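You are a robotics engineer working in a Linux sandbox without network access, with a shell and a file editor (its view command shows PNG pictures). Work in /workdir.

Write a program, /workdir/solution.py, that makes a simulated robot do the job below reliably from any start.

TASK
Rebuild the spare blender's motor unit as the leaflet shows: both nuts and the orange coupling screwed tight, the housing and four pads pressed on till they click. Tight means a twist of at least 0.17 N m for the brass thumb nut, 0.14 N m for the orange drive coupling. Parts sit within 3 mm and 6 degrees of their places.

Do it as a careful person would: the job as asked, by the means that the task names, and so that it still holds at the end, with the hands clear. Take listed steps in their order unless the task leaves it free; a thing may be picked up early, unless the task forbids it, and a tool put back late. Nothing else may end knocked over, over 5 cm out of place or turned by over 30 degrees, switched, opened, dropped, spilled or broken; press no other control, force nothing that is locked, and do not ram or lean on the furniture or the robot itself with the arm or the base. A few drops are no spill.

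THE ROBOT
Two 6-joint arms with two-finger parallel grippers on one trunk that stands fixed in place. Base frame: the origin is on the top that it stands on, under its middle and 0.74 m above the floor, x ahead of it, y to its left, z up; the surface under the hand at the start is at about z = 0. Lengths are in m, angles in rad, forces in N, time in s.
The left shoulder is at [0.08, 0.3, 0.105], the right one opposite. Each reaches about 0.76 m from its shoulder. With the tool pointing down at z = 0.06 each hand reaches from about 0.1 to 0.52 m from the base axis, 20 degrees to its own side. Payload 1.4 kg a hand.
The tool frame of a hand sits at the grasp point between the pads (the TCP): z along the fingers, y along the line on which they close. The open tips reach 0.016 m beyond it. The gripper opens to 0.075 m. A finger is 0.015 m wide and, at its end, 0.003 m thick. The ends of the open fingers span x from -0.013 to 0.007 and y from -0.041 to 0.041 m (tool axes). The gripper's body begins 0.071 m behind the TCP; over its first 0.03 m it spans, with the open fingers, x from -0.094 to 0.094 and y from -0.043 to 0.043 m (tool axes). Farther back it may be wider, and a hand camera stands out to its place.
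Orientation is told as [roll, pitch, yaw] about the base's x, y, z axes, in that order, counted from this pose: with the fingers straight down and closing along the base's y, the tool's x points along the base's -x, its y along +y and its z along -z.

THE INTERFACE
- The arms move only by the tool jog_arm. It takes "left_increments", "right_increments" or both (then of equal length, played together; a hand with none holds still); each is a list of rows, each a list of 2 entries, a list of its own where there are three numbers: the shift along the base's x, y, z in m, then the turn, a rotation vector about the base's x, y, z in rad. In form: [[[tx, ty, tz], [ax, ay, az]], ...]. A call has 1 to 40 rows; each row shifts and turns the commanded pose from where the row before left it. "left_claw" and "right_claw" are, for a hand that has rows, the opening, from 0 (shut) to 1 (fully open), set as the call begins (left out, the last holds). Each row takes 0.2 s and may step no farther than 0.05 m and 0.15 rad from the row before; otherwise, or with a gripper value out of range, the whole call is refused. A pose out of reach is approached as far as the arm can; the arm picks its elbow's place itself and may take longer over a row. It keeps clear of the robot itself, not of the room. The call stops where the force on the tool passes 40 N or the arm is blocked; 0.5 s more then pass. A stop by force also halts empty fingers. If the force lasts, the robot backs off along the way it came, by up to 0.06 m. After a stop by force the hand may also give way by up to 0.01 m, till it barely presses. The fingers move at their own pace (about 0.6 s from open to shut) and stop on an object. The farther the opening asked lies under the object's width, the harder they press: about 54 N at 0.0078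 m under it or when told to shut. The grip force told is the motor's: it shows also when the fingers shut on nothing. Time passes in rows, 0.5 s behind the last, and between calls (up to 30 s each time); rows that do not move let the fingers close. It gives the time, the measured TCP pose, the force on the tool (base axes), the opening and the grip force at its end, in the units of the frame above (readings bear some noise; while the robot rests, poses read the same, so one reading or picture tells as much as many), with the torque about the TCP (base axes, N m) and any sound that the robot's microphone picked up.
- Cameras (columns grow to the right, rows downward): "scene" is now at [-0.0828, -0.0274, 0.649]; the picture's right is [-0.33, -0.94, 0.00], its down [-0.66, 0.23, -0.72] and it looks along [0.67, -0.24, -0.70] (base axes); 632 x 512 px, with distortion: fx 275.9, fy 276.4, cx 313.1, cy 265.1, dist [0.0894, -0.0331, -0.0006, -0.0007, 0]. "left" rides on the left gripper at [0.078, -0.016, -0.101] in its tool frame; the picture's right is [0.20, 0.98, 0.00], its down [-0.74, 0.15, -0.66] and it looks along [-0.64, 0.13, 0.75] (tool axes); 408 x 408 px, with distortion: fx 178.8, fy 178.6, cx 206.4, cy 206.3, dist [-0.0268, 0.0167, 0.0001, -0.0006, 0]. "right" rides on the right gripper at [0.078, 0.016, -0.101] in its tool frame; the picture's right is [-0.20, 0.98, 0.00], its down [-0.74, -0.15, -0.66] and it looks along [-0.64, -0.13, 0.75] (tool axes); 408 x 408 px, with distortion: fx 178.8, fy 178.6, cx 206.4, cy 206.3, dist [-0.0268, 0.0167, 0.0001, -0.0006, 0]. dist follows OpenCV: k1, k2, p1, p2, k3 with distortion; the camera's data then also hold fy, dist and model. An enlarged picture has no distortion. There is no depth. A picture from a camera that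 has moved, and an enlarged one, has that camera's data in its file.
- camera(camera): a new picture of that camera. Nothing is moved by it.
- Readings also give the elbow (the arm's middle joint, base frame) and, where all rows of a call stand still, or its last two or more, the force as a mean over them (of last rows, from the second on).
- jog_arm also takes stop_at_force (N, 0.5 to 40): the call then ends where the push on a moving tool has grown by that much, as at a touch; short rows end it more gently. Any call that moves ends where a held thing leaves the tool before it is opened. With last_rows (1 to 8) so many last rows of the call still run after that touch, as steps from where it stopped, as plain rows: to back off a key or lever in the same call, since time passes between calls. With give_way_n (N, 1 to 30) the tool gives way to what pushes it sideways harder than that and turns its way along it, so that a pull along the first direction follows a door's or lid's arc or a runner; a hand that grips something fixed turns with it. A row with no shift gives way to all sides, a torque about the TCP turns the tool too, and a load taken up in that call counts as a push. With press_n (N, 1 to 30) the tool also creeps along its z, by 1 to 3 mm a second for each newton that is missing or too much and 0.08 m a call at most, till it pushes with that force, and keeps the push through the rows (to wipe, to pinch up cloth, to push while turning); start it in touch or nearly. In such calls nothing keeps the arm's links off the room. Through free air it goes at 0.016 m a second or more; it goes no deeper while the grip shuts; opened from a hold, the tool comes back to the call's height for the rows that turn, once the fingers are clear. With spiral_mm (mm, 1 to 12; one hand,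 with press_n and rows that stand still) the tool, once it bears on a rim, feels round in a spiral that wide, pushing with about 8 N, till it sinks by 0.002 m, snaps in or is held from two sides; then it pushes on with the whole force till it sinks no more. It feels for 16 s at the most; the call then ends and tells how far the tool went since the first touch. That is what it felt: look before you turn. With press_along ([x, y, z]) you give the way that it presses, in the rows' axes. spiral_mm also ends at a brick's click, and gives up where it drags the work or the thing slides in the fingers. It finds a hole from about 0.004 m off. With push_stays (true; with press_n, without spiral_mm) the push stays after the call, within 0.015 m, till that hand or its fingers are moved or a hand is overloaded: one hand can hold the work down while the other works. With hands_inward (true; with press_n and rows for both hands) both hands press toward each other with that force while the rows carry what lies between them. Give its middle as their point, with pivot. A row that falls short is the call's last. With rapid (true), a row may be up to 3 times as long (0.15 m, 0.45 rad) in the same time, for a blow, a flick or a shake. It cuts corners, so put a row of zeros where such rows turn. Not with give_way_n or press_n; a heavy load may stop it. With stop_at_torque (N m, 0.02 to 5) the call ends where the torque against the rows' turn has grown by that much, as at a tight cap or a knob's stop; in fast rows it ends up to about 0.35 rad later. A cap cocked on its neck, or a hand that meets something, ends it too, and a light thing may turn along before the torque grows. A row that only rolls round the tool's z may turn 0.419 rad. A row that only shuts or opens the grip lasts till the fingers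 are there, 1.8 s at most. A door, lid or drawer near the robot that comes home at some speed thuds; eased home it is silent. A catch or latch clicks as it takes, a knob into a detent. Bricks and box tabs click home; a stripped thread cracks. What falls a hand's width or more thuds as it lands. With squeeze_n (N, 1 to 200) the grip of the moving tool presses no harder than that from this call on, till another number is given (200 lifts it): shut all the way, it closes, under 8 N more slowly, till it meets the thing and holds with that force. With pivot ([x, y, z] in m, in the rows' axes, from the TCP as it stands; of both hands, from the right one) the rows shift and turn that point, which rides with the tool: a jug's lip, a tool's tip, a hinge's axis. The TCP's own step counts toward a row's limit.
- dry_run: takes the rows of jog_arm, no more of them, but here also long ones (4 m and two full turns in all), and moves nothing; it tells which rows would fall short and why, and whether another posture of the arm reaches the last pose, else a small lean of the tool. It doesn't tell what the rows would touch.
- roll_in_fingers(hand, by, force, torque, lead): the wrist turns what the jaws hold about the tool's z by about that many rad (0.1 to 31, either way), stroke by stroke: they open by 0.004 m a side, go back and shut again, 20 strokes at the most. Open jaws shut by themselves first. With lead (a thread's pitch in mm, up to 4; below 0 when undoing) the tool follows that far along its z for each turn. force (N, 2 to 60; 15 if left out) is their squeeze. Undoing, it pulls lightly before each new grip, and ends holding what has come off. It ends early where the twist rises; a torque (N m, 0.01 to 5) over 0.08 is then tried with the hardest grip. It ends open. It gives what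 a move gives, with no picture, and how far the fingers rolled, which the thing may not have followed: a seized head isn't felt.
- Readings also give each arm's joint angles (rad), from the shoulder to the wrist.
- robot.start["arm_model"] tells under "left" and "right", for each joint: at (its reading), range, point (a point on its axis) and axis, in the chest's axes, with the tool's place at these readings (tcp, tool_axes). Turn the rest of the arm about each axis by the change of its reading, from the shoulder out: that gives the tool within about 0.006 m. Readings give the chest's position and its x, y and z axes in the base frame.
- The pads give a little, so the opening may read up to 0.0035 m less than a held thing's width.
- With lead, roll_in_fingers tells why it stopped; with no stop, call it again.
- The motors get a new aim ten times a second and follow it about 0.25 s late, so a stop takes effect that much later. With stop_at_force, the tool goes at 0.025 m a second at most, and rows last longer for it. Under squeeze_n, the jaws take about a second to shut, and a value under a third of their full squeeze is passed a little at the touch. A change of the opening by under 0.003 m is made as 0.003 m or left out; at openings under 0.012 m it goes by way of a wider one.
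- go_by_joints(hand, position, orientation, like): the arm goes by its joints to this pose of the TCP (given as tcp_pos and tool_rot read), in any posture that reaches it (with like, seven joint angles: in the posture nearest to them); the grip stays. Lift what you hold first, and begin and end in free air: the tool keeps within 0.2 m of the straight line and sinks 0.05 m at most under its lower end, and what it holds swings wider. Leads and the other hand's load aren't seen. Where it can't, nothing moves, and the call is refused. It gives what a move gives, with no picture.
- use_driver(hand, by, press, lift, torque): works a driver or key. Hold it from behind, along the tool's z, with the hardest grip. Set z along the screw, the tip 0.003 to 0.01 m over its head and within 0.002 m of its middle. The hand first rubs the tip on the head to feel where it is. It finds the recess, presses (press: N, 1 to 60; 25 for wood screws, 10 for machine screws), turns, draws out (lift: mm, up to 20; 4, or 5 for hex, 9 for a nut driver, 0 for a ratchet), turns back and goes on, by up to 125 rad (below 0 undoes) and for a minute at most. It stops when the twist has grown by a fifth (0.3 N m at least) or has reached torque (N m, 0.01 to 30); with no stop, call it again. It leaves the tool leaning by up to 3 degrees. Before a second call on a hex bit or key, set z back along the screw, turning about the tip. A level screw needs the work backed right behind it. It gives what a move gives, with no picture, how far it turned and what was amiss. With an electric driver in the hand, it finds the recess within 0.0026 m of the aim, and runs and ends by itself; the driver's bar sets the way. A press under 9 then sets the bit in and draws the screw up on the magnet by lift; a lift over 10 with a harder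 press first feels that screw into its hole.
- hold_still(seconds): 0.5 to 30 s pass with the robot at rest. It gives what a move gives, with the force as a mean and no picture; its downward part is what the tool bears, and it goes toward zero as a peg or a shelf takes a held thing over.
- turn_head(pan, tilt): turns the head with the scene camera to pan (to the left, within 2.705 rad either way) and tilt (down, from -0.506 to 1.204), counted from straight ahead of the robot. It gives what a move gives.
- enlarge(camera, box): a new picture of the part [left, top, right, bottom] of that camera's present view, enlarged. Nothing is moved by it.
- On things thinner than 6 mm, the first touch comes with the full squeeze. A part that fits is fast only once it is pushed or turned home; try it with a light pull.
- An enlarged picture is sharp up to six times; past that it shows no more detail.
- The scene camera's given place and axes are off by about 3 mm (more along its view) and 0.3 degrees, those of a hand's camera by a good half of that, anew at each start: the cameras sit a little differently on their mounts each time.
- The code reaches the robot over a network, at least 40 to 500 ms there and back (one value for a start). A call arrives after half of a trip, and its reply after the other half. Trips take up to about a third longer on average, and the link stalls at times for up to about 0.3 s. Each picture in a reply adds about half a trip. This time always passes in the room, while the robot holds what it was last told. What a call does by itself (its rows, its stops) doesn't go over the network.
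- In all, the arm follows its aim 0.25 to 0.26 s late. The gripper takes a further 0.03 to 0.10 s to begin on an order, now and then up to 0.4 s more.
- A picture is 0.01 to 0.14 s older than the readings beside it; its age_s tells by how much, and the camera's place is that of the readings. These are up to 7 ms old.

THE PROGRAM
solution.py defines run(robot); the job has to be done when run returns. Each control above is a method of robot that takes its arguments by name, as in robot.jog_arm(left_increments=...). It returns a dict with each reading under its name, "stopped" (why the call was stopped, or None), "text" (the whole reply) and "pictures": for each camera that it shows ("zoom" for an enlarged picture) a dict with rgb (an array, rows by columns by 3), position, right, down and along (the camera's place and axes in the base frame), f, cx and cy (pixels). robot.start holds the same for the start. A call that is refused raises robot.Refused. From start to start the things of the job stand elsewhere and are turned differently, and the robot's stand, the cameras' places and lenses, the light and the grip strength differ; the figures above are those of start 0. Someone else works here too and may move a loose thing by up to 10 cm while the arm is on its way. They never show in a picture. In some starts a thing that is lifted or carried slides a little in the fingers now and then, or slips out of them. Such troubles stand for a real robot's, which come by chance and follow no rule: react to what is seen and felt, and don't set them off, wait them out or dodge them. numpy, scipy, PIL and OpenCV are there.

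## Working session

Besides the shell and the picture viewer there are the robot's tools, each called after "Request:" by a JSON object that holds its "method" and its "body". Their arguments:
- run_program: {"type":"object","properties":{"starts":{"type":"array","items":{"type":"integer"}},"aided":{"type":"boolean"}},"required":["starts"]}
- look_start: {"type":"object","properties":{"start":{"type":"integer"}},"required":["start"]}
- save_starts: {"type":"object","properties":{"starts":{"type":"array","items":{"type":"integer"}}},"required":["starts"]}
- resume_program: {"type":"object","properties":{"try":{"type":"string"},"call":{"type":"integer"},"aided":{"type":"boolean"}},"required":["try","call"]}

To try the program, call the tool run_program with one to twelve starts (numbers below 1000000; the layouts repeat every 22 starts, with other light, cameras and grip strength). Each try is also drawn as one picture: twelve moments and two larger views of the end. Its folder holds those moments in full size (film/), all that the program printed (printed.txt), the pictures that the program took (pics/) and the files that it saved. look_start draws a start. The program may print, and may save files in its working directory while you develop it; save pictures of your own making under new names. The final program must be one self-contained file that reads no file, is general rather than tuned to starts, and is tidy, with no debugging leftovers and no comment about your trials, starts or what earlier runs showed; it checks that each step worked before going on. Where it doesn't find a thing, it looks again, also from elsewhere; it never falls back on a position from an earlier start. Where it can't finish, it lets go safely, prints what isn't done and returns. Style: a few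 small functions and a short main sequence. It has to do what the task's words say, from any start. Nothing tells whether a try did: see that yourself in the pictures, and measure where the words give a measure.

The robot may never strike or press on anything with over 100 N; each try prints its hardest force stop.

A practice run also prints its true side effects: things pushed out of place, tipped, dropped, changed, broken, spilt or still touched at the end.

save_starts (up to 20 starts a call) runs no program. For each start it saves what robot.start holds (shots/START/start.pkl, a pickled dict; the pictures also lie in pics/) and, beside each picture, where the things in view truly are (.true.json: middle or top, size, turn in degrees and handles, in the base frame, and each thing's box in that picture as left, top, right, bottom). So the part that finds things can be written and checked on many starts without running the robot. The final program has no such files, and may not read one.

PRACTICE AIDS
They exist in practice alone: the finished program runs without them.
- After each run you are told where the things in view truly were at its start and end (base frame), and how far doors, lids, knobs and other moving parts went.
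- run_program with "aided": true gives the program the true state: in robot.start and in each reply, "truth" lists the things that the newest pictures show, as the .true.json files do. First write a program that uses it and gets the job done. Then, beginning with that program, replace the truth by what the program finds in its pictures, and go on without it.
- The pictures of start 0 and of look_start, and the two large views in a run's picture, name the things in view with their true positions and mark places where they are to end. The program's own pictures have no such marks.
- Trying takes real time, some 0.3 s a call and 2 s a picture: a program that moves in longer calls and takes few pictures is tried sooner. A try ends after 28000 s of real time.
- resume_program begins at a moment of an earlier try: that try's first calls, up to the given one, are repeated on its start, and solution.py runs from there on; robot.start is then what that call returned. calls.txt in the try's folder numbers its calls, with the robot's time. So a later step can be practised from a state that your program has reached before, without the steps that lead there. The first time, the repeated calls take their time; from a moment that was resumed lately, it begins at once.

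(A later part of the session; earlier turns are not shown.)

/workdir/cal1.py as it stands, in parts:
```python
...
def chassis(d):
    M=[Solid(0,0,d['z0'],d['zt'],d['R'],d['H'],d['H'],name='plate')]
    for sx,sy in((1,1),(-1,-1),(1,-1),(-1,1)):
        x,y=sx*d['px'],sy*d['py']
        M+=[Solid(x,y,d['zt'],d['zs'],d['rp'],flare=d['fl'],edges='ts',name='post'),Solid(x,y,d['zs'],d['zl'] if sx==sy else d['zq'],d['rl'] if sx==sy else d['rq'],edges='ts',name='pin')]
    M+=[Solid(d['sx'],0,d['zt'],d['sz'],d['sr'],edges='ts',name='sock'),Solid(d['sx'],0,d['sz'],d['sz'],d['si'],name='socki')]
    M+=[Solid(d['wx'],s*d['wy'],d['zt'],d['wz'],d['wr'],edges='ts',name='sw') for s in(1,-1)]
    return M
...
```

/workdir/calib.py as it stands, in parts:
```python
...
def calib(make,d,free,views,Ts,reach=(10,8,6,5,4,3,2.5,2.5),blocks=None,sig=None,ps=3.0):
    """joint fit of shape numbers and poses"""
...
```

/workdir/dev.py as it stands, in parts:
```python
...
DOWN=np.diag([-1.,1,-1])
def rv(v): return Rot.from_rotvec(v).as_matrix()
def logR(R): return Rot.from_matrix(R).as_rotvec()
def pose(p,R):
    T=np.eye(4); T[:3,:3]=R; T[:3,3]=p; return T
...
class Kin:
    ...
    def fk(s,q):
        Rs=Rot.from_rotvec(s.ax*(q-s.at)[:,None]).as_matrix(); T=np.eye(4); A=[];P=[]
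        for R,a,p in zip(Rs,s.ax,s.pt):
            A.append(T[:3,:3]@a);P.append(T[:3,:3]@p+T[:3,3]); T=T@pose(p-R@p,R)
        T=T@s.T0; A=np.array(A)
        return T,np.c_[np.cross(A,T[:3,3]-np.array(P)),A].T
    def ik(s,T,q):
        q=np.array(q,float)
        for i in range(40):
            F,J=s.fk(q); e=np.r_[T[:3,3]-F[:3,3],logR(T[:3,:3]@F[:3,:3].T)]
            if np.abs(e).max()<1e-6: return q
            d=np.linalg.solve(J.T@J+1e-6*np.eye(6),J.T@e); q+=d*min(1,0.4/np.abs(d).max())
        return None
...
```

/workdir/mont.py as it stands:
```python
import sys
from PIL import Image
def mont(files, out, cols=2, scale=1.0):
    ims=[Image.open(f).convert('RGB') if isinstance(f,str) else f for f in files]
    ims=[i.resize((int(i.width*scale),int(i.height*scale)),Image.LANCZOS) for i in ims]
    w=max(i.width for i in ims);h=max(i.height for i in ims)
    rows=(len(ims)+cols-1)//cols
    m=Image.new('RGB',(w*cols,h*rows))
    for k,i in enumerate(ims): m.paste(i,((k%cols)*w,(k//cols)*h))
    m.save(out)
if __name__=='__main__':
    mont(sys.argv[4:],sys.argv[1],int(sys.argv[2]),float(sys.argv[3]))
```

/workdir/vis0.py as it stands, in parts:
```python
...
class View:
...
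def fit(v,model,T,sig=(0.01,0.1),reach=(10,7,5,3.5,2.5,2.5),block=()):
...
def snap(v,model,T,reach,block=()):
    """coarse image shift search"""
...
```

Request:
{"method": "run_program", "body": {"starts": [2,0,7], "aided": true}}

```text
start 2: the program ran to its end; ended at 142 s after 108 calls; force stops 0; side effects: none; picture: runs/006_start2/film.png
truly, at the start (base frame, m): blender chassis middle [0.348, 0.065, 0.044], turned -75.0 degrees; speed switch block middle [0.345, 0.25, 0.029], turned -90.0 degrees; yellow capacitor middle [0.35, 0.33, 0.029], turned -90.0 degrees; red rubber mount middle [0.265, 0.4, 0.013], turned -90.0 degrees; red rubber mount middle [0.265, 0.34, 0.013], turned -90.0 degrees; red rubber mount middle [0.265, 0.28, 0.013], turned -90.0 degrees; red rubber mount middle [0.265, 0.22, 0.013], turned -90.0 degrees; blender motor middle [0.45, 0.27, 0.072], turned -90.0 degrees; blue cooling fan middle [0.455, 0.41, 0.018], turned -90.0 degrees; cream seat ring middle [0.306, -0.249, 0.014], turned -87.0 degrees; green washer middle [0.4, -0.404, 0.018], turned -87.0 degrees; brass thumb nut middle [0.35, 0.44, 0.015], turned -90.0 degrees; brass thumb nut middle [0.35, 0.385, 0.015], turned -90.0 degrees; cream housing middle [0.437, -0.251, 0.067], turned -87.0 degrees; grey jug pad middle [0.244, -0.208, 0.016], turned -87.0 degrees; grey jug pad middle [0.247, -0.268, 0.016], turned -87.0 degrees
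truly, at the end (base frame, m): blender chassis middle [0.348, 0.065, 0.044], turned -75.0 degrees; speed switch block middle [0.345, 0.25, 0.029], turned -90.0 degrees; yellow capacitor middle [0.35, 0.33, 0.029], turned -90.0 degrees; red rubber mount middle [0.265, 0.4, 0.013], turned -90.0 degrees; red rubber mount middle [0.265, 0.34, 0.013], turned -90.0 degrees; red rubber mount middle [0.265, 0.28, 0.013], turned -90.0 degrees; red rubber mount middle [0.265, 0.22, 0.013], turned -90.0 degrees; blender motor middle [0.45, 0.27, 0.072], turned -90.0 degrees; blue cooling fan middle [0.455, 0.41, 0.018], turned -90.0 degrees; cream seat ring middle [0.306, -0.249, 0.014], turned -87.0 degrees; green washer middle [0.4, -0.404, 0.018], turned -87.0 degrees; brass thumb nut middle [0.35, 0.44, 0.015], turned -90.0 degrees; brass thumb nut middle [0.35, 0.385, 0.015], turned -90.0 degrees; cream housing middle [0.437, -0.251, 0.067], turned -87.0 degrees; grey jug pad middle [0.244, -0.208, 0.016], turned -87.0 degrees; grey jug pad middle [0.247, -0.268, 0.016], turned -87.0 degrees

start 0: the program ran to its end; ended at 123 s after 108 calls; force stops 0; side effects: none; picture: runs/006_start0/film.png
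truly, at the start (base frame, m): blender chassis middle [0.353, -0.216, 0.044], turned -78.0 degrees; speed switch block middle [0.366, 0.033, 0.029], turned -88.0 degrees; yellow capacitor middle [0.368, 0.113, 0.029], turned -88.0 degrees; red rubber mount middle [0.281, 0.18, 0.013], turned -88.0 degrees; red rubber mount middle [0.283, 0.12, 0.013], turned -88.0 degrees; red rubber mount middle [0.285, 0.06, 0.013], turned -88.0 degrees; red rubber mount middle [0.287, 0.0, 0.013], turned -88.0 degrees; blender motor middle [0.47, 0.056, 0.072], turned -88.0 degrees; blue cooling fan middle [0.471, 0.196, 0.018], turned -88.0 degrees; cream seat ring middle [0.312, -0.442, 0.014], turned -92.0 degrees; green washer middle [0.393, -0.604, 0.018], turned -92.0 degrees; brass thumb nut middle [0.365, 0.223, 0.015], turned -88.0 degrees; brass thumb nut middle [0.367, 0.168, 0.015], turned -88.0 degrees; cream housing middle [0.442, -0.455, 0.067], turned -92.0 degrees; grey jug pad middle [0.253, -0.395, 0.016], turned -92.0 degrees; grey jug pad middle [0.252, -0.455, 0.016], turned -92.0 degrees
truly, at the end (base frame, m): blender chassis middle [0.353, -0.216, 0.044], turned -78.0 degrees; speed switch block middle [0.366, 0.033, 0.029], turned -88.0 degrees; yellow capacitor middle [0.368, 0.113, 0.029], turned -88.0 degrees; red rubber mount middle [0.281, 0.18, 0.013], turned -88.0 degrees; red rubber mount middle [0.283, 0.12, 0.013], turned -88.0 degrees; red rubber mount middle [0.285, 0.06, 0.013], turned -88.0 degrees; red rubber mount middle [0.287, 0.0, 0.013], turned -88.0 degrees; blender motor middle [0.47, 0.056, 0.072], turned -88.0 degrees; blue cooling fan middle [0.471, 0.196, 0.018], turned -88.0 degrees; cream seat ring middle [0.312, -0.442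, 0.014], turned -92.0 degrees; green washer middle [0.393, -0.604, 0.018], turned -92.0 degrees; brass thumb nut middle [0.365, 0.223, 0.015], turned -88.0 degrees; brass thumb nut middle [0.367, 0.168, 0.015], turned -88.0 degrees; cream housing middle [0.442, -0.455, 0.067], turned -92.0 degrees; grey jug pad middle [0.253, -0.395, 0.016], turned -92.0 degrees; grey jug pad middle [0.252, -0.455, 0.016], turned -92.0 degrees

start 7: the program ran to its end; ended at 143 s after 108 calls; force stops 0; side effects: none; picture: runs/006_start7/film.png
truly, at the start (base frame, m): blender chassis middle [0.365, -0.214, 0.044], turned -102.0 degrees; speed switch block middle [0.366, 0.038, 0.029], turned -90.0 degrees; yellow capacitor middle [0.37, 0.118, 0.029], turned -90.0 degrees; red rubber mount middle [0.286, 0.188, 0.013], turned -90.0 degrees; red rubber mount middle [0.285, 0.128, 0.013], turned -90.0 degrees; red rubber mount middle [0.285, 0.068, 0.013], turned -90.0 degrees; red rubber mount middle [0.285, 0.008, 0.013], turned -90.0 degrees; blender motor middle [0.47, 0.058, 0.072], turned -90.0 degrees; blue cooling fan middle [0.476, 0.198, 0.018], turned -90.0 degrees; cream seat ring middle [0.317, -0.433, 0.014], turned -85.0 degrees; green washer middle [0.414, -0.586, 0.018], turned -85.0 degrees; brass thumb nut middle [0.371, 0.228, 0.015], turned -90.0 degrees; brass thumb nut middle [0.37, 0.173, 0.015], turned -90.0 degrees; cream housing middle [0.447, -0.433, 0.067], turned -85.0 degrees; grey jug pad middle [0.253, -0.393, 0.016], turned -85.0 degrees; grey jug pad middle [0.258, -0.453, 0.016], turned -85.0 degrees
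truly, at the end (base frame, m): blender chassis middle [0.365, -0.214, 0.044], turned -102.0 degrees; speed switch block middle [0.366, 0.038, 0.029], turned -90.0 degrees; yellow capacitor middle [0.37, 0.118, 0.029], turned -90.0 degrees; red rubber mount middle [0.286, 0.188, 0.013], turned -90.0 degrees; red rubber mount middle [0.285, 0.128, 0.013], turned -90.0 degrees; red rubber mount middle [0.285, 0.068, 0.013], turned -90.0 degrees; red rubber mount middle [0.285, 0.008, 0.013], turned -90.0 degrees; blender motor middle [0.47, 0.058, 0.072], turned -90.0 degrees; blue cooling fan middle [0.476, 0.198, 0.018], turned -90.0 degrees; cream seat ring middle [0.317, -0.433, 0.014], turned -85.0 degrees; green washer middle [0.414, -0.586, 0.018], turned -85.0 degrees; brass thumb nut middle [0.371, 0.228, 0.015], turned -90.0 degrees; brass thumb nut middle [0.37, 0.173, 0.015], turned -90.0 degrees; cream housing middle [0.447, -0.433, 0.067], turned -85.0 degrees; grey jug pad middle [0.253, -0.393, 0.016], turned -85.0 degrees; grey jug pad middle [0.258, -0.453, 0.016], turned -85.0 degrees
```

```bash
cd /workdir; cat > an1.py <<'EOF'
import pickle,numpy as np,sys
from dev import *
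np.set_printoptions(linewidth=200,suppress=True,precision=2)
import matplotlib
EOF
python3 -c "import matplotlib" ; cat > an1.py <<'EOF'
import pickle,numpy as np,sys
from dev import *
np.set_printoptions(linewidth=200,suppress=True,precision=1)
for s,h in((2,'left'),(0,'right'),(7,'right')):
    D=pickle.load(open(f'runs/006_start{s}/data.pkl','rb')); K=Kin(D['start'],h); L=D['log']
    E=[];Q=[];QC=[]
    for l in L:
        q=np.array(l[h+'_joint angles'])[[0,1,3,4,5,6]]; F=K.fk(q)[0]; T=pose(l[h+'_tcp_pos'],Rot.from_euler('xyz',l[h+'_tool_rot']).as_matrix()@DOWN)
        E.append(np.r_[F[:3,3]-T[:3,3],logR(F[:3,:3]@T[:3,:3].T)]*1000); Q.append(q); QC.append(K.ik(l['cmd'][h],q))
    E=np.array(E); Q=np.array(Q); QC=np.array(QC)
    print(s,'fk err',E.mean(0),E.std(0),np.abs(E).max(0))
    dq=np.diff(Q,axis=0)*1000; e=(QC-Q)[1:]*1000; dc=np.diff(QC,axis=0)*1000
    for j in range(6):
        a=slice(6,46); up=dq[a,j]>1.5; dn=dq[a,j]<-1.5; st=~up&~dn
        print(' j',j,'up %.1f+-%.1f (%d) down %.1f+-%.1f (%d) stuck %.1f..%.1f'%(e[a][up,j].mean(),e[a][up,j].std(),up.sum(),e[a][dn,j].mean(),e[a][dn,j].std(),dn.sum(),e[a][st,j].min(initial=0),e[a][st,j].max(initial=0)))
    for n in(5,10):
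        d=np.array([(np.array(l[h+'_tcp_pos'])-l['cmd'][h][:3,3])*1000 for l in L if l.get('dither')==n]); print(' dither',n,d.mean(0),d.std(0), e[[i-1 for i,l in enumerate(L) if l.get('dither')==n]].mean(0), e[[i-1 for i,l in enumerate(L) if l.get('dither')==n]].std(0))
    d=np.array([(np.array(l[h+'_tcp_pos'])-l['cmd'][h][:3,3])*1000 for l in L[7:47]]); print(' plain',d.mean(0),d.std(0))
    if s==0:
        for i in range(6,22): print(dc[i],dq[i],e[i],len(L[i+1]['args'][h+'_increments']))
        for i in range(len(dq)-13,len(dq)): print(dq[i].round(),e[i])
EOF
python3 an1.py
```

```text
2 fk err [ 0.1  0.   0.2  0.1 -0.2  0.1] [0.2 0.2 0.2 0.9 1.1 1. ] [0.6 0.6 0.7 2.2 2.7 3. ]
 j 0 up 3.1+-3.9 (15) down -2.6+-2.8 (21) stuck -3.6..3.3
 j 1 up 12.4+-8.0 (16) down -11.6+-6.4 (15) stuck -8.3..17.3
 j 2 up 3.2+-7.1 (17) down -15.9+-7.2 (17) stuck -17.7..11.2
 j 3 up 6.7+-5.0 (18) down -3.4+-5.3 (18) stuck -4.6..7.7
 j 4 up 3.1+-2.7 (15) down -4.1+-3.7 (17) stuck -8.4..10.3
 j 5 up 6.1+-4.7 (14) down -6.1+-2.7 (19) stuck -4.7..5.8
 dither 5 [-0.1  1.7 -2.9] [0.5 0.7 1.4] [ 2.8 -2.4 -9.4  3.7 -0.5  3.6] [1.9 5.7 5.3 2.9 0.7 2.2]
 dither 10 [-0.5  1.  -1.4] [0.3 0.6 0.8] [ 1.5  2.1 -8.8  4.5  1.5  4.8] [0.9 2.9 2.4 2.3 0.7 1.8]
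 plain [-0.7  0.4 -1.1] [1.6 1.5 2.7]
0 fk err [ 0.1 -0.2 -0.2 -0.2  0.1 -0.1] [0.2 0.2 0.3 0.7 1.  1. ] [0.6 0.7 0.8 2.5 3.4 2.1]
 j 0 up 5.6+-2.3 (16) down -3.9+-2.9 (16) stuck -2.6..6.5
 j 1 up 4.1+-5.1 (19) down -15.2+-5.2 (14) stuck -17.3..9.7
 j 2 up 11.4+-3.9 (13) down -7.6+-4.4 (19) stuck -11.7..9.2
 j 3 up 6.6+-4.6 (20) down -5.9+-4.3 (18) stuck 0.0..4.3
 j 4 up 5.9+-4.1 (18) down -3.4+-2.9 (14) stuck -2.2..6.6
 j 5 up 4.8+-4.3 (17) down -6.2+-4.5 (16) stuck -8.8..8.9
 dither 5 [ 1.1  1.8 -1.9] [1.  0.5 0.3] [ -4.  -12.4   4.2   1.5  -0.2  -3.3] [2.5 4.1 3.9 2.4 1.6 1. ]
 dither 10 [ 0.5  1.4 -1.6] [0.3 0.5 0.3] [-2.3 -7.9  1.9  1.8  0.5 -2.8] [1.5 2.1 2.1 1.4 0.9 1.3]
 plain [ 0.2  0.3 -0.8] [1.6 1.5 1.8]
[ 21.1  29.4 -51.4  23.6 -10.   26.4] [ 12.  34. -55.  16.  -7.  20.] [ 5.9  4.5 -6.9  3.5 -6.2  3.9] 1
[-13.6   4.   -8.9  -5.3   6.8 -17.3] [ -5.   6.  -7.  -2.   2. -11.] [-2.7  2.5 -8.8  0.2 -1.4 -2.4] 1
[ 11.4 -40.8  68.1 -18.8  11.4   9.7] [  3. -21.  47. -11.   2.   2.] [  5.6 -17.3  12.3  -7.6   8.    5.2] 7
[ 20.   15.  -44.7  34.2  10.2  24.3] [ 18.   0. -20.  21.  10.  16.] [  7.6  -2.4 -12.5   5.6   8.3  13.6] 1
[-37.9  14.2  -4.8   7.  -20.4 -48.6] [-30.   3.  -8.   6. -12. -32.] [-0.2  8.9 -9.3  6.6 -0.2 -3.1] 1
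[ -6.4 -27.7  64.4 -69.5   4.3   6.9] [ -3.  -3.  40. -51.   0.   2.] [ -3.7 -15.8  15.1 -11.9   4.1   1.8] 5
[-28.8 -13.9   4.8  16.3  -1.4 -41.6] [-23. -14.  12.   0.   4. -30.] [ -9.5 -15.7   7.9   4.3  -1.3  -9.7] 1
[ 34.8  43.5 -41.   12.3   1.5  51.4] [ 19.  24. -28.  14.  -2.  37.] [ 6.3  3.8 -5.1  2.6  2.1  4.7] 1
[ -5.2 -10.5  14.3 -11.2  -3.6  -6.2] [-2. -2.  0. -2.  0. -2.] [ 3.1 -4.6  9.2 -6.6 -1.5  0.5] 1
[ 19.6 -67.5  77.3 -30.3  -1.2   7.3] [ 16. -57.  77. -31.  -2.   0.] [  6.7 -15.1   9.5  -5.9  -0.7   7.8] 1
[-24.3  75.7 -91.5  41.7  -2.3 -18.4] [-12.  52. -72.  29.  -2.  -7.] [ -5.6   8.6 -10.    6.9  -1.1  -3.5] 1
[ 10.4 -43.6  39.1 -19.6   7.6  18.9] [  2. -14.  16.  -8.   2.   4.] [  2.8 -21.   13.1  -4.7   4.5  11.4] 4
[ -0.7  31.4 -32.1  20.1  -8.3 -21.4] [  0.   7. -14.  14.  -2.  -7.] [ 2.1  3.4 -5.   1.4 -1.8 -3. ] 2
[ 4.4  6.6  2.2 -7.1 27.6 12.9] [ 0.  2.  0. -2. 16.  2.] [ 6.5  8.  -2.8 -3.8  9.8  7.9] 2
[ 13.9 -45.9  59.9 -12.2 -22.7   2. ] [ 15. -23.  51. -12.  -7.   1.] [  5.4 -14.9   6.2  -4.   -5.9   8.9] 1
[-20.2  24.7 -43.8   6.    3.7  -9.5] [-10.   9. -35.   1.   0.   0.] [-4.8  0.8 -2.6  1.  -2.2 -0.6] 7
[  3. -98. 122. -22.   0.   1.] [ -1.2 -18.9  13.6  -7.3  -0.2   2.5]
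[   9.   54.  -77.    3.    0. -773.] [ -0.8  -1.5  11.9  -2.9  -0.2 -15.1]
[ -14.   18.   -3.    0.   -2. 1567.] [ -5.6 -19.6  15.   -2.9   1.8  -0.9]
[   26.   -14.    21.    -3.     2. -2265.] [ -8.9 -15.1   4.8  -1.2  -0.2 -13.3]
[ -38.    0.   -4.    1.   -2. 2955.] [  2.6 -15.2   8.9  -2.2   1.8   5.3]
[   17.  -339.   233.  -192.     7. -1472.] [ -1.  -13.4   9.3  -6.4  -5.   -9.4]
[  -2. -213.  -42.   51.   -5.   -1.] [  1.2 -12.4  -8.9  14.8   0.2  -8.3]
[   4.  -35. -257.  194.    0.   -4.] [ -2.6  -9.5 -13.2  14.1   0.4  -4.1]
[   1.   12.  409. -133.    3.    2.] [-3.8 -1.9  8.3 -2.9 -2.9 -6.2]
[  4. 245. 115. -65.   0.   3.] [-8.   1.  13.7 -6.2 -3.2 -9.3]
[  -2.  478. -660.  187.    0.    0.] [-6.3  6.1  4.8 -7.4 -3.2 -9.6]
[-284. -597.  396.  -98. -270. -743.] [-17.1  -8.8   9.3  13.9 -14.7 -20.3]
[ 572.   -9.   21.    0.  546. 1485.] [  1.2   0.8 -12.1  14.2   2.8   2.8]
7 fk err [-0.2 -0.1 -0.  -0.1 -0.1 -0. ] [0.2 0.2 0.2 0.7 1.1 1.1] [0.5 0.8 0.4 2.3 2.6 2.6]
 j 0 up 1.4+-2.0 (18) down -6.3+-2.0 (16) stuck -5.6..3.5
 j 1 up 7.3+-3.9 (18) down -11.1+-6.7 (14) stuck -13.7..8.1
 j 2 up 8.7+-3.4 (12) down -7.4+-5.2 (20) stuck -4.5..3.3
 j 3 up 3.3+-3.3 (19) down -6.9+-3.6 (15) stuck -15.0..8.8
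 j 4 up 5.7+-2.9 (14) down -4.3+-2.4 (13) stuck -4.5..4.4
 j 5 up 3.8+-3.6 (17) down -10.1+-3.7 (14) stuck -11.0..2.7
 dither 5 [-0.   1.7 -1.8] [0.6 0.4 0.7] [-5.4 -8.7  1.9 -1.1 -1.8 -6.6] [1.4 3.3 2.  1.  1.1 1.4]
 dither 10 [-0.3  1.6 -1.3] [0.7 0.3 0.7] [-5.  -4.  -0.9 -0.2 -0.3 -3.8] [1.3 3.2 2.8 1.3 1.2 1.1]
 plain [-0.6  0.7 -0.5] [1.6 1.4 1.7]Traceback (most recent call last):
  File "<string>", line 1, in <module>
    import matplotlib
ModuleNotFoundError: No module named 'matplotlib'
```

```bash
cd /workdir; cat > an2.py <<'EOF'
import pickle,numpy as np,sys
from dev import *
from vis0 import *
from calib import calib
from cal1 import chassis
np.set_printoptions(linewidth=200,suppress=True,precision=1)
d=dict(z0=3.3,zt=14.5,R=30.2,H=78.6,px=22,py=46,zs=59.3,rp=7.5,fl=1.5,zl=88,zq=80.3,rl=3,rq=2.75,sx=52.7,sz=24.6,sr=14,si=11.4,wx=-66.5,wy=17.2,wz=29.5,wr=2.5)
M=chassis(d); out={}
for s,h in((2,'left'),(0,'right'),(7,'right')):
    D=pickle.load(open(f'runs/006_start{s}/data.pkl','rb')); t=D['start']['truth'][0]
    W=pose(t['centre'][:2]+[0],rv([0,0,np.radians(t['yaw']+90)])); V=[];Ts=[];PP=[]
    corr=np.eye(3)
    for p in D['pics']:
        if p['tag'] not in 'sb': continue
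        v=View(p); T=np.linalg.inv(pose(v.T[:3,3],corr@v.T[:3,:3]))@W
        T=snap(v,M,T,40); T,i=fit(v,M,T,reach=(14,10,7,5,3.5,2.5,2.5))
        C=W@np.linalg.inv(T); 
        if i['score']>0.55: corr=C[:3,:3]@v.T[:3,:3].T
        V.append(v);Ts.append(T);PP.append((p,i['score']))
    out[s]=(V,Ts,PP,W,h,D['start'])
pickle.dump(out,open('/tmp/an2.pkl','wb'))
V=[];Ts=[]
for s in out:
    for k in range(15,28):
        if out[s][2][k][1]>0.55 and k%2: V.append(out[s][0][k]);Ts.append(out[s][1][k])
d,_=calib(chassis,d,[k for k in d if k not in('py','zs')],V,Ts,reach=(4,3,2.5))
EOF
time python3 an2.py
```

```text
z0=4.64(0.08) zt=14.69(0.03) R=29.66(0.05) H=78.49(0.01) px=22.01(0.01) rp=7.50(0.01) fl=1.58(0.01) zl=88.01(0.03) zq=80.34(0.03) rl=3.00(0.01) rq=2.71(0.01) sx=52.30(0.04) sz=25.45(0.05) sr=14.03(0.02) si=11.09(0.02) wx=-66.30(0.02) wy=17.01(0.02) wz=30.09(0.05) wr=2.63(0.01)
[(0.24, 0.7), (0.24, 0.83), (0.27, 0.74), (0.27, 0.8), (0.28, 0.73), (0.26, 0.76), (0.24, 0.8), (0.26, 0.76), (0.28, 0.72), (0.25, 0.78), (0.25, 0.77), (0.27, 0.75), (0.24, 0.83), (0.26, 0.77), (0.3, 0.75), (0.3, 0.65), (0.31, 0.74), (0.28, 0.77), (0.32, 0.75), (0.29, 0.81), (0.33, 0.72)]
real	0m52.022s
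user	0m47.946s
sys	0m5.712s
```

```bash
cd /workdir; cat > an3.py <<'EOF'
import pickle,numpy as np,sys
from dev import *
from vis0 import *
np.set_printoptions(linewidth=200,suppress=True,precision=1)
out=pickle.load(open('/tmp/an2.pkl','rb'))
for s,(V,Ts,PP,W,h,start) in out.items():
    print(s); K=Kin(start,h); qp=None
    for v,T,(p,sc) in zip(V,Ts,PP):
        st=p['state']; Tt=pose(st[h+'_tcp_pos'],Rot.from_euler('xyz',st[h+'_tool_rot']).as_matrix()@DOWN)
        Tr=W@np.linalg.inv(T)@np.linalg.inv(v.T)@Tt; q=np.array(st[h+'_joint angles'])[[0,1,3,4,5,6]]
        e=np.r_[Tr[:3,3]-Tt[:3,3],logR(Tr[:3,:3]@Tt[:3,:3].T)]
        if s!=7: print(p['tag'],'%.2f'%sc,e[:3]*1000,e[3:]*1000,'dq',np.linalg.solve(K.fk(q)[1],e)*1000,'' if qp is None else np.round((q-qp)*1000).astype(int))
        qp=q
EOF
python3 an3.py
```

```text
2
s 0.77 [-0.7  4.9 -0.1] [38.6 15.9 26.7] dq [ -3.1  22.2 -25.4  40.1  20.   23.4] 
s 0.76 [-0.8  4.1  0.3] [38.8 17.6 27.9] dq [ -1.9  25.2 -30.8  43.4  19.6  26. ] [-25   0 -11  25   0 -28]
s 0.78 [-1.1  4.7  0.2] [38.6 18.8 27.4] dq [ -2.8  23.7 -28.4  43.4  18.9  24.6] [  2  18 -31   5   1   2]
s 0.76 [-0.4  6.4 -0.1] [42.8 19.5 31.1] dq [ -6.9  24.3 -27.   44.7  21.1  24.3] [ 12 -18  54 -28  -5  12]
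s 0.76 [-0.9  4.7 -0.4] [41.  17.2 27.2] dq [ -1.8  23.9 -25.9  40.8  21.7  25.2] [ -7 -14   1   2  -2  -7]
s 0.77 [0.3 5.6 0.3] [40.5 16.1 30.4] dq [ -6.   24.8 -30.6  43.4  21.7  24.3] [  5  23 -55  35  -7   9]
s 0.80 [ 0.   6.5 -0.2] [40.7 19.2 32.2] dq [ -8.4  24.3 -27.7  44.1  19.5  23.7] [  9   9  29 -39  16   2]
s 0.81 [ 0.5  6.5 -0.1] [40.7 15.5 31.4] dq [ -8.1  23.2 -27.3  42.5  21.   23.1] [ 25  12 -31  14  -2  29]
s 0.77 [-1.   5.1 -0.1] [41.2 17.8 27. ] dq [ -2.8  24.  -28.   43.7  20.8  24.2] [-28  -2  14  -3  -5 -34]
s 0.79 [-0.7  5.5 -0.1] [41.  19.6 28.5] dq [ -4.8  25.1 -29.1  45.1  19.5  23.7] [ 3  0  2 -2  2  1]
s 0.79 [ 0.1  6.9 -0.2] [42.3 20.6 31.4] dq [ -9.6  25.1 -26.8  45.1  18.8  22. ] [ 18 -40  83 -33  12  25]
s 0.77 [-0.6  4.6  0.2] [39.8 16.8 27.3] dq [ -2.5  25.1 -31.1  44.   20.4  24.8] [-18  42 -92  38 -16 -19]
s 0.79 [-0.1  6.5 -0.2] [40.6 19.9 33.2] dq [ -8.6  24.2 -27.   44.1  18.8  24.6] [  5 -12  31 -16   9   0]
s 0.77 [-0.3  4.8 -0.2] [40.3 16.9 26.4] dq [ -3.4  25.5 -29.5  42.6  20.5  23.1] [ -7   2 -12  16  -3   1]
s 0.80 [-1.2  5.1 -0.1] [42.3 18.7 27.4] dq [ -2.1  24.4 -28.4  44.8  21.5  25.1] [ -3   0   0 -16 -11  -3]
b 0.72 [-1.2  5.3  0.5] [45.2 20.5 28.8] dq [ -2.7  25.5 -28.   47.   21.7  26.3] [   7 -123  190  -47   11    8]
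b 0.75 [ 1.4  3.7 -0.1] [45.1 22.1 26.7] dq [ -2.7  37.1 -48.6  56.9  21.7  23.8] [ -12   61 -104   23   -2  775]
b 0.83 [-1.   9.7  1.5] [48.2 21.9 34.2] dq [-11.2  23.1 -29.1  53.6  23.   23.3] [   14    18     7    -2     2 -1565]
b 0.81 [ 5.6  5.9 -2.8] [49.2 19.7 33. ] dq [-10.5  42.8 -52.9  55.9  26.1  22.9] [ -20    0    0    2   -4 2264]
b 0.73 [-0.7 10.6 -0.8] [43.9 22.8 28.1] dq [-12.6  20.1 -20.6  46.3  18.7  15.7] [   32     2    -4     5     4 -2959]
b 0.79 [-2.5  6.2 -2.2] [39.9 33.1 29.9] dq [ -4.4  24.5 -22.6  48.8  17.   21.5] [ -19 -355  337 -289   -9 1472]
b 0.78 [-2.6  5.3 -4. ] [35.2 37.6 32. ] dq [ -2.1  23.8 -19.3  46.8  17.7  24.3] [   1 -234   12    5    5    3]
b 0.80 [-2.2  5.3 -4.4] [33.4 41.1 32.9] dq [ -4.   24.8 -21.1  49.3  16.1  24.1] [   2  -54 -211  181    2    4]
b 0.71 [-2.9  6.1 -1.9] [35.7 29.8 31.2] dq [ -4.6  18.2 -12.8  40.2  16.6  22.6] [  -2   48  368 -134   -4    0]
b 0.61 [-1.1  6.   1. ] [41.1 19.4 31.1] dq [ -6.9  20.1 -18.8  39.6  19.9  24. ] [  2 256  46  -4  -1  -2]
b 0.77 [-0.   5.6  0.3] [40.7 18.6 30.6] dq [ -5.6  29.2 -40.7  51.5  20.2  24.8] [  -3  503 -828  323    0   -5]
b 0.80 [ 1.4  6.8 -3.9] [38.1 18.2 33.1] dq [-11.6  22.3 -11.1  34.4  15.6  18.2] [ 213 -644  620 -265  253  675]
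b 0.79 [-4.2  6.2 -2.9] [31.1 40.7 30.3] dq [ -5.8  17.3 -12.4  40.1  16.5  21.2] [ -428   -18    24   -12  -505 -1342]
0
s 0.78 [-1.2  3.6  2.8] [  0.1 -21.9  17.9] dq [ 17.5 -20.    8.6  -9.7   6.   -0.4] 
s 0.77 [-0.2  1.9  3.1] [ -1.8 -25.8  12.3] dq [ 12.1 -20.6   8.4 -12.    9.2  -0.2] [ 12  34 -55  16  -7  20]
s 0.80 [-1.   3.   3.2] [  0.5 -22.8  15.8] dq [ 14.7 -20.6   8.7 -10.1   6.   -1.1] [ -5   6  -7  -2   2 -11]
s 0.77 [-0.7  2.7  2.8] [  0.9 -21.3  14.2] dq [ 13.4 -18.7   7.4  -9.4   5.3  -0.7] [  3 -21  47 -11   2   2]
s 0.75 [-0.2  2.4  2.9] [  2.1 -22.7  13.6] dq [ 11.9 -18.2   6.  -10.1   4.9  -1.6] [ 18   0 -20  21  10  16]
s 0.79 [-1.   4.1  3. ] [ -0.7 -23.6  17.8] dq [ 19.5 -19.7   7.3 -10.1   7.2   1.8] [-30   3  -8   6 -12 -32]
s 0.77 [-1.1  3.6  3.4] [  0.2 -21.6  19.5] dq [ 17.4 -19.7   6.4  -7.5   5.7  -2.1] [ -3  -3  40 -51   0   2]
s 0.75 [-1.1  3.9  3. ] [  1.3 -21.   18.5] dq [ 17.3 -19.8   7.8  -8.6   4.   -1.2] [-23 -14  12   0   4 -30]
s 0.74 [-0.2  2.1  3. ] [  1.5 -23.8  13.4] dq [ 10.7 -20.2   8.3 -11.4   5.   -2.6] [ 19  24 -28  14  -2  37]
s 0.73 [-0.5  2.1  3.1] [  0.6 -22.3  13.2] dq [ 11.3 -19.8   7.7  -9.5   5.4  -1.8] [-2 -2  0 -2  0 -2]
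s 0.74 [-0.2  2.2  3.2] [ -1.  -20.8  13.3] dq [ 12.5 -16.8   3.2  -6.2   6.9  -0.8] [ 16 -57  77 -31  -2   0]
s 0.76 [-0.7  3.6  3. ] [  1.1 -25.3  17.8] dq [ 16.6 -21.6   9.6 -12.6   5.8  -1.1] [-12  52 -72  29  -2  -7]
s 0.75 [-0.8  2.9  3.1] [  0.1 -21.9  17.6] dq [ 15.  -19.5   7.2  -8.8   5.9  -2.5] [  2 -14  16  -8   2   4]
s 0.78 [-0.5  2.3  3.1] [ -0.2 -24.8  13.1] dq [ 12.7 -21.3   8.9 -11.3   7.   -0.5] [  0   7 -14  14  -2  -7]
s 0.74 [-1.1  2.8  3.4] [  1.8 -22.2  15.3] dq [ 13.7 -21.5   8.1  -8.5   4.4  -1.6] [ 0  2  0 -2 16  2]
b 0.73 [-0.6  2.3  3.2] [  1.2 -19.7  13.5] dq [ 12.5 -17.7   3.   -4.5   4.3  -0.9] [   3 -103  136  -24  -12    1]
b 0.80 [-0.8  3.   3.4] [  4.2 -20.6  11.9] dq [ 12.1 -20.5   7.8  -8.3   1.9   0.2] [   9   54  -77    3    0 -773]
b 0.72 [-1.2  3.2  2.9] [ -5.1 -20.9  17.9] dq [ 18.3 -16.6   3.8  -5.9  10.6   0.5] [ -14   18   -3    0   -2 1567]
b 0.82 [-1.9  4.9  3.9] [  4.1 -18.1  17.6] dq [ 18.3 -21.6   9.2  -6.1   1.5   0.7] [   26   -14    21    -3     2 -2265]
b 0.77 [-1.2  1.2  4.2] [ -2.8 -19.   13.6] dq [  9.3 -17.4   1.6  -1.7   7.7  -4.3] [ -38    0   -4    1   -2 2955]
b 0.80 [-2.3  2.2  4.6] [ -6.3 -23.3  13.3] dq [ 20.2 -24.1   3.    0.5  14.    3.1] [   17  -339   233  -192     7 -1472]
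b 0.76 [-3.5  2.2  5.4] [-10.  -22.9   9.4] dq [ 28.5 -21.1  -4.9   6.7  23.1   9.2] [  -2 -213  -42   51   -5   -1]
b 0.77 [-5.1  2.3  4.8] [-10.2 -23.6   7.7] dq [ 38.5 -20.7  -4.9   5.8  30.7  16.5] [   4  -35 -257  194    0   -4]
b 0.75 [-2.6  3.4  4.2] [ -6.6 -25.4  12.6] dq [ 34.6 -24.   -1.2   2.8  19.4  17. ] [   1   12  409 -133    3    2]
b 0.64 [-0.3  4.3  2.7] [ -2.2 -25.2  14.1] dq [ 28.7 -21.1   1.9  -4.3   9.4  14.6] [  4 245 115 -65   0   3]
b 0.83 [-1.1  3.5  3.3] [ -1.5 -23.3  16.3] dq [ 16.5 -20.9  10.2 -11.2   8.    0.2] [  -2  478 -660  187    0    0]
b 0.80 [-3.   1.9  5.1] [ -9.6 -26.2  14.4] dq [ 15.9 -29.9   3.1   1.    9.7  -1.4] [-284 -597  396  -98 -270 -743]
b 0.77 [-3.2  3.6  4.3] [ -6.7 -18.7  12.2] dq [ 35.  -10.1  -8.   11.   21.7  18.1] [ 572   -9   21    0  546 1485]
7
```

```bash
cd /workdir
python3 - <<'EOF'
import pickle,numpy as np
from mont import mont
from PIL import Image
D=pickle.load(open('runs/006_start2/data.pkl','rb'))
g=lambda p:Image.fromarray((255*(p['rgb']/255)**0.55).astype('uint8'))
F=[p for p in D['pics'] if p['tag']=='finger']; T=[p for p in D['pics'] if p['tag']=='tip']
print([(p['state']['left_grip_width'],p['f'],p['cx'],p['cy']) for p in F+T])
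mont([g(F[0]),g(F[2]),g(T[1]),g(T[3])],'/tmp/a.png',2,2)
EOF
```

```text
[(0.0749, 267.1, 205.7, 130.5), (0.0449, 267.1, 205.7, 130.5), (0.023, 267.1, 205.7, 130.5), (0.0, 267.1, 205.7, 130.5), (0.0749, 516.7, 193.2, 193.1), (0.0449, 516.7, 193.2, 193.1), (0.023, 516.7, 193.2, 193.1), (0.0, 516.7, 193.2, 193.1)]
```

View /tmp/a.png

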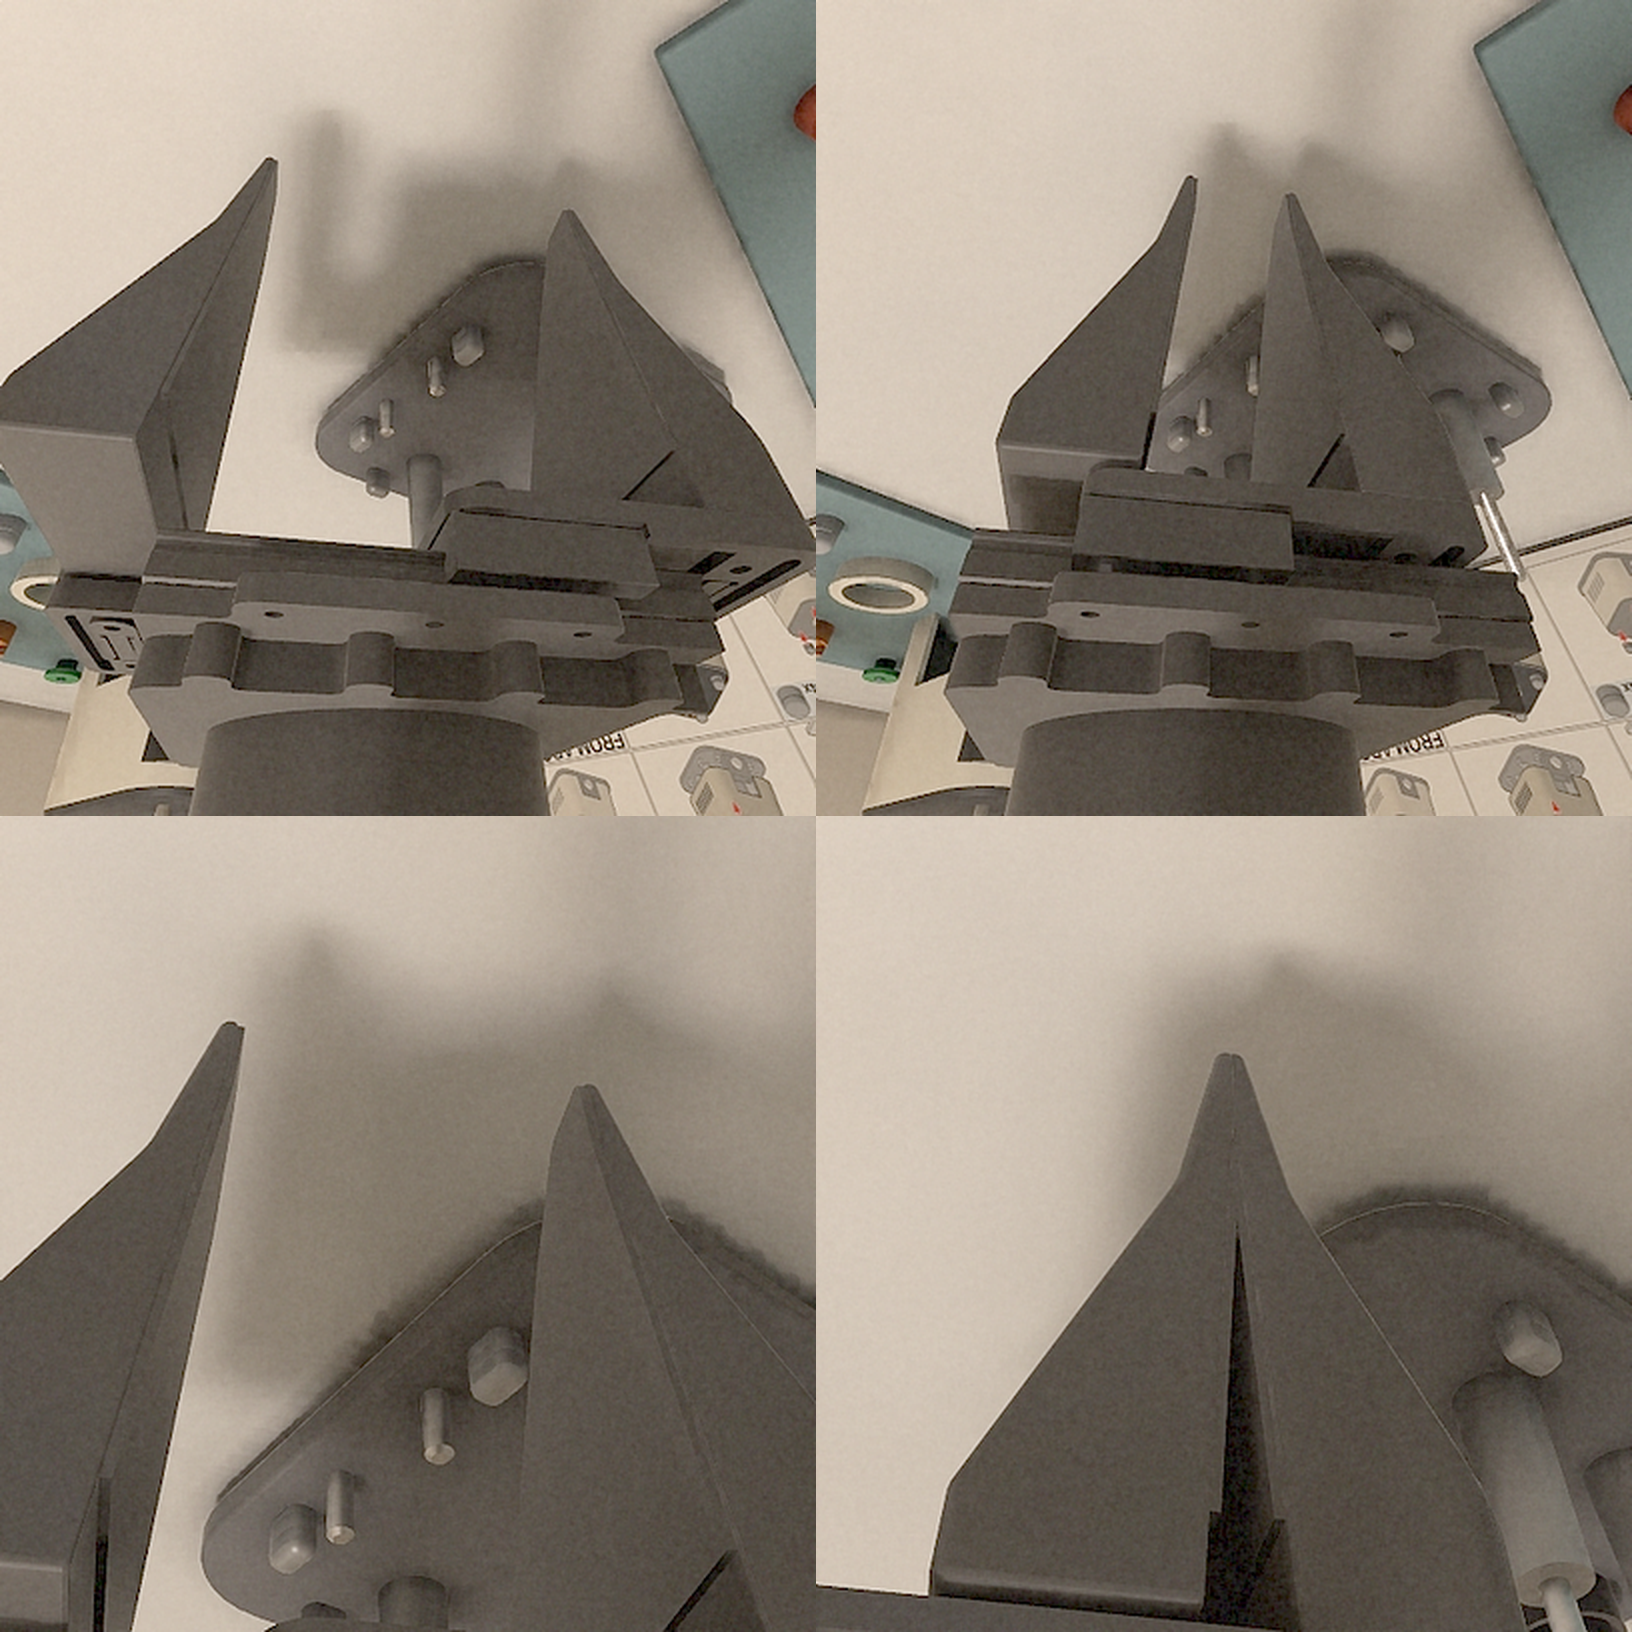

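```bash
cd /workdir; cat > cal5.py <<'EOF'
import pickle,numpy as np
from dev import *
from vis0 import *
np.set_printoptions(linewidth=200,suppress=True,precision=1)
D=pickle.load(open('runs/006_start2/data.pkl','rb'))
F=[p for p in D['pics'] if p['tag']=='finger']; T=[p for p in D['pics'] if p['tag']=='tip']
PP=dict(F0=F[0],F2=F[2],T1=T[1],T3=T[3])
st=F[0]['state']; Tt=pose(st['left_tcp_pos'],Rot.from_euler('xyz',st['left_tool_rot']).as_matrix()@DOWN); C=np.linalg.inv(Tt)@View(F[0]).T; print(C[:3,3]*1000)
def ray(k,u,v):
    p=PP[k]; u=(u+.5)/2-.5; v=(v+.5)/2-.5; d=C[:3,:3]@[(u-p['cx'])/p['f'],(v-p['cy'])/p['f'],1]; return d/np.linalg.norm(d)
def tri(sg,**o):
    A=0;b=0
    for k,(u,v) in o.items():
        d=ray(k,u,v); c=C[:3,3]*1000-[0,sg*PP[k]['state']['left_grip_width']*500,0]; M=np.eye(3)-np.outer(d,d); A=A+M; b=b+M@c
    return np.linalg.solve(A,b)
print('Ltip',tri(-1,F0=(272,158),F2=(376,177),T1=(236,206),T3=(411,238)))
print('Rtip',tri(1,F0=(567,211),F2=(474,194),T1=(587,269),T3=(417,238)))
print('Lkink',tri(-1,F0=(217,220),F2=(342,241),T1=(155,325),T3=(365,362)))
print('Rkink',tri(1,F0=(611,279),F2=(507,258),T1=(655,386),T3=(472,376)))
print('Lsh',tri(-1,F0=(12,376),F2=(198,399),T3=(134,667)))
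print('Lknee',tri(-1,F2=(181,441),T3=(115,751),F0=(-8,420)))
print('Lik',tri(-1,F0=(135,437),T1=(68,746),T3=(387,784)))
print('Lpad',tri(-1,F0=(162,393),T1=(100,662),T3=(396,695)))
print('Rpad',tri(1,F0=(670,452),T1=(729,735),F2=(525,433),T3=(466,706)))
print('Rback',tri(1,F0=(550,238),T1=(553,336),F2=(461,224)))
print('Rcorner',tri(1,F0=(762,440),F2=(620,420)), tri(1,F0=(812,548),F2=(670,533)))
for k,sg,pts in(('F0',-1,[(277,162),(268,230),(205,530)]),('F0',1,[(562,213),(550,238),(531,490)]),('T1',1,[(575,272),(553,336),(522,684)]),('T1',-1,[(244,212),(236,300),(132,800)])):
  for y0 in(0,-1):
    print(k,sg,y0,[C[:3,3]*1000+ray(k,u,v)*(y0+sg*PP[k]['state']['left_grip_width']*500-C[1,3]*1000)/ray(k,u,v)[1] for u,v in pts])
EOF
python3 cal5.py
```

```text
[  77.4  -16.  -101.1]
Ltip [ 6.2  1.6 12.4]
Rtip [ 5.9  3.1 12.9]
Lkink [  6.5  -4.1 -14.5]
Rkink [ 4.   9.5 -9.1]
Lsh [  5.5 -21.4 -54.9]
Lknee [  2.8 -21.9 -60.4]
Lik [  7.5  -1.6 -63.1]
Lpad [  7.   -0.8 -55.6]
Rpad [  5.5   5.7 -54.6]
Rback [-6.8  3.5 16.1]
Rcorner [  9.2  21.3 -52.5] [ -1.7  31.4 -65. ]
F0 -1 0 [array([ -6.2, -37.4,  30.6]), array([-23.1, -37.4,  20.7]), array([-61.8, -37.4, -47.1])]
F0 -1 -1 [array([-10.1, -38.4,  36.7]), array([-27.8, -38.4,  26.4]), array([-68.3, -38.4, -44.6])]
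F0 1 0 [array([ 7.1, 37.4,  9.3]), array([-1.1, 37.4,  9.2]), array([-39.5,  37.4, -40.5])]
F0 1 -1 [array([ 8.4, 36.4,  7.2]), array([ 0.3, 36.4,  7.2]), array([-37.3,  36.4, -41.6])]
T1 1 0 [array([ 9. , 22.5,  7. ]), array([-0.6, 22.5,  5.8]), array([-26.8,  22.5, -29.9])]
T1 1 -1 [array([10.8, 21.5,  4.2]), array([ 1.5, 21.5,  3. ]), array([-24.1,  21.5, -31.8])]
T1 -1 0 [array([-47.4, -22.5,  96.5]), array([-96.5, -22.5, 129.3]), array([-59.5, -22.5, -33. ])]
T1 -1 -1 [array([-66.8, -23.5, 127.3]), array([-123.5,  -23.5,  165.1]), array([-80.8, -23.5, -22.5])]
```

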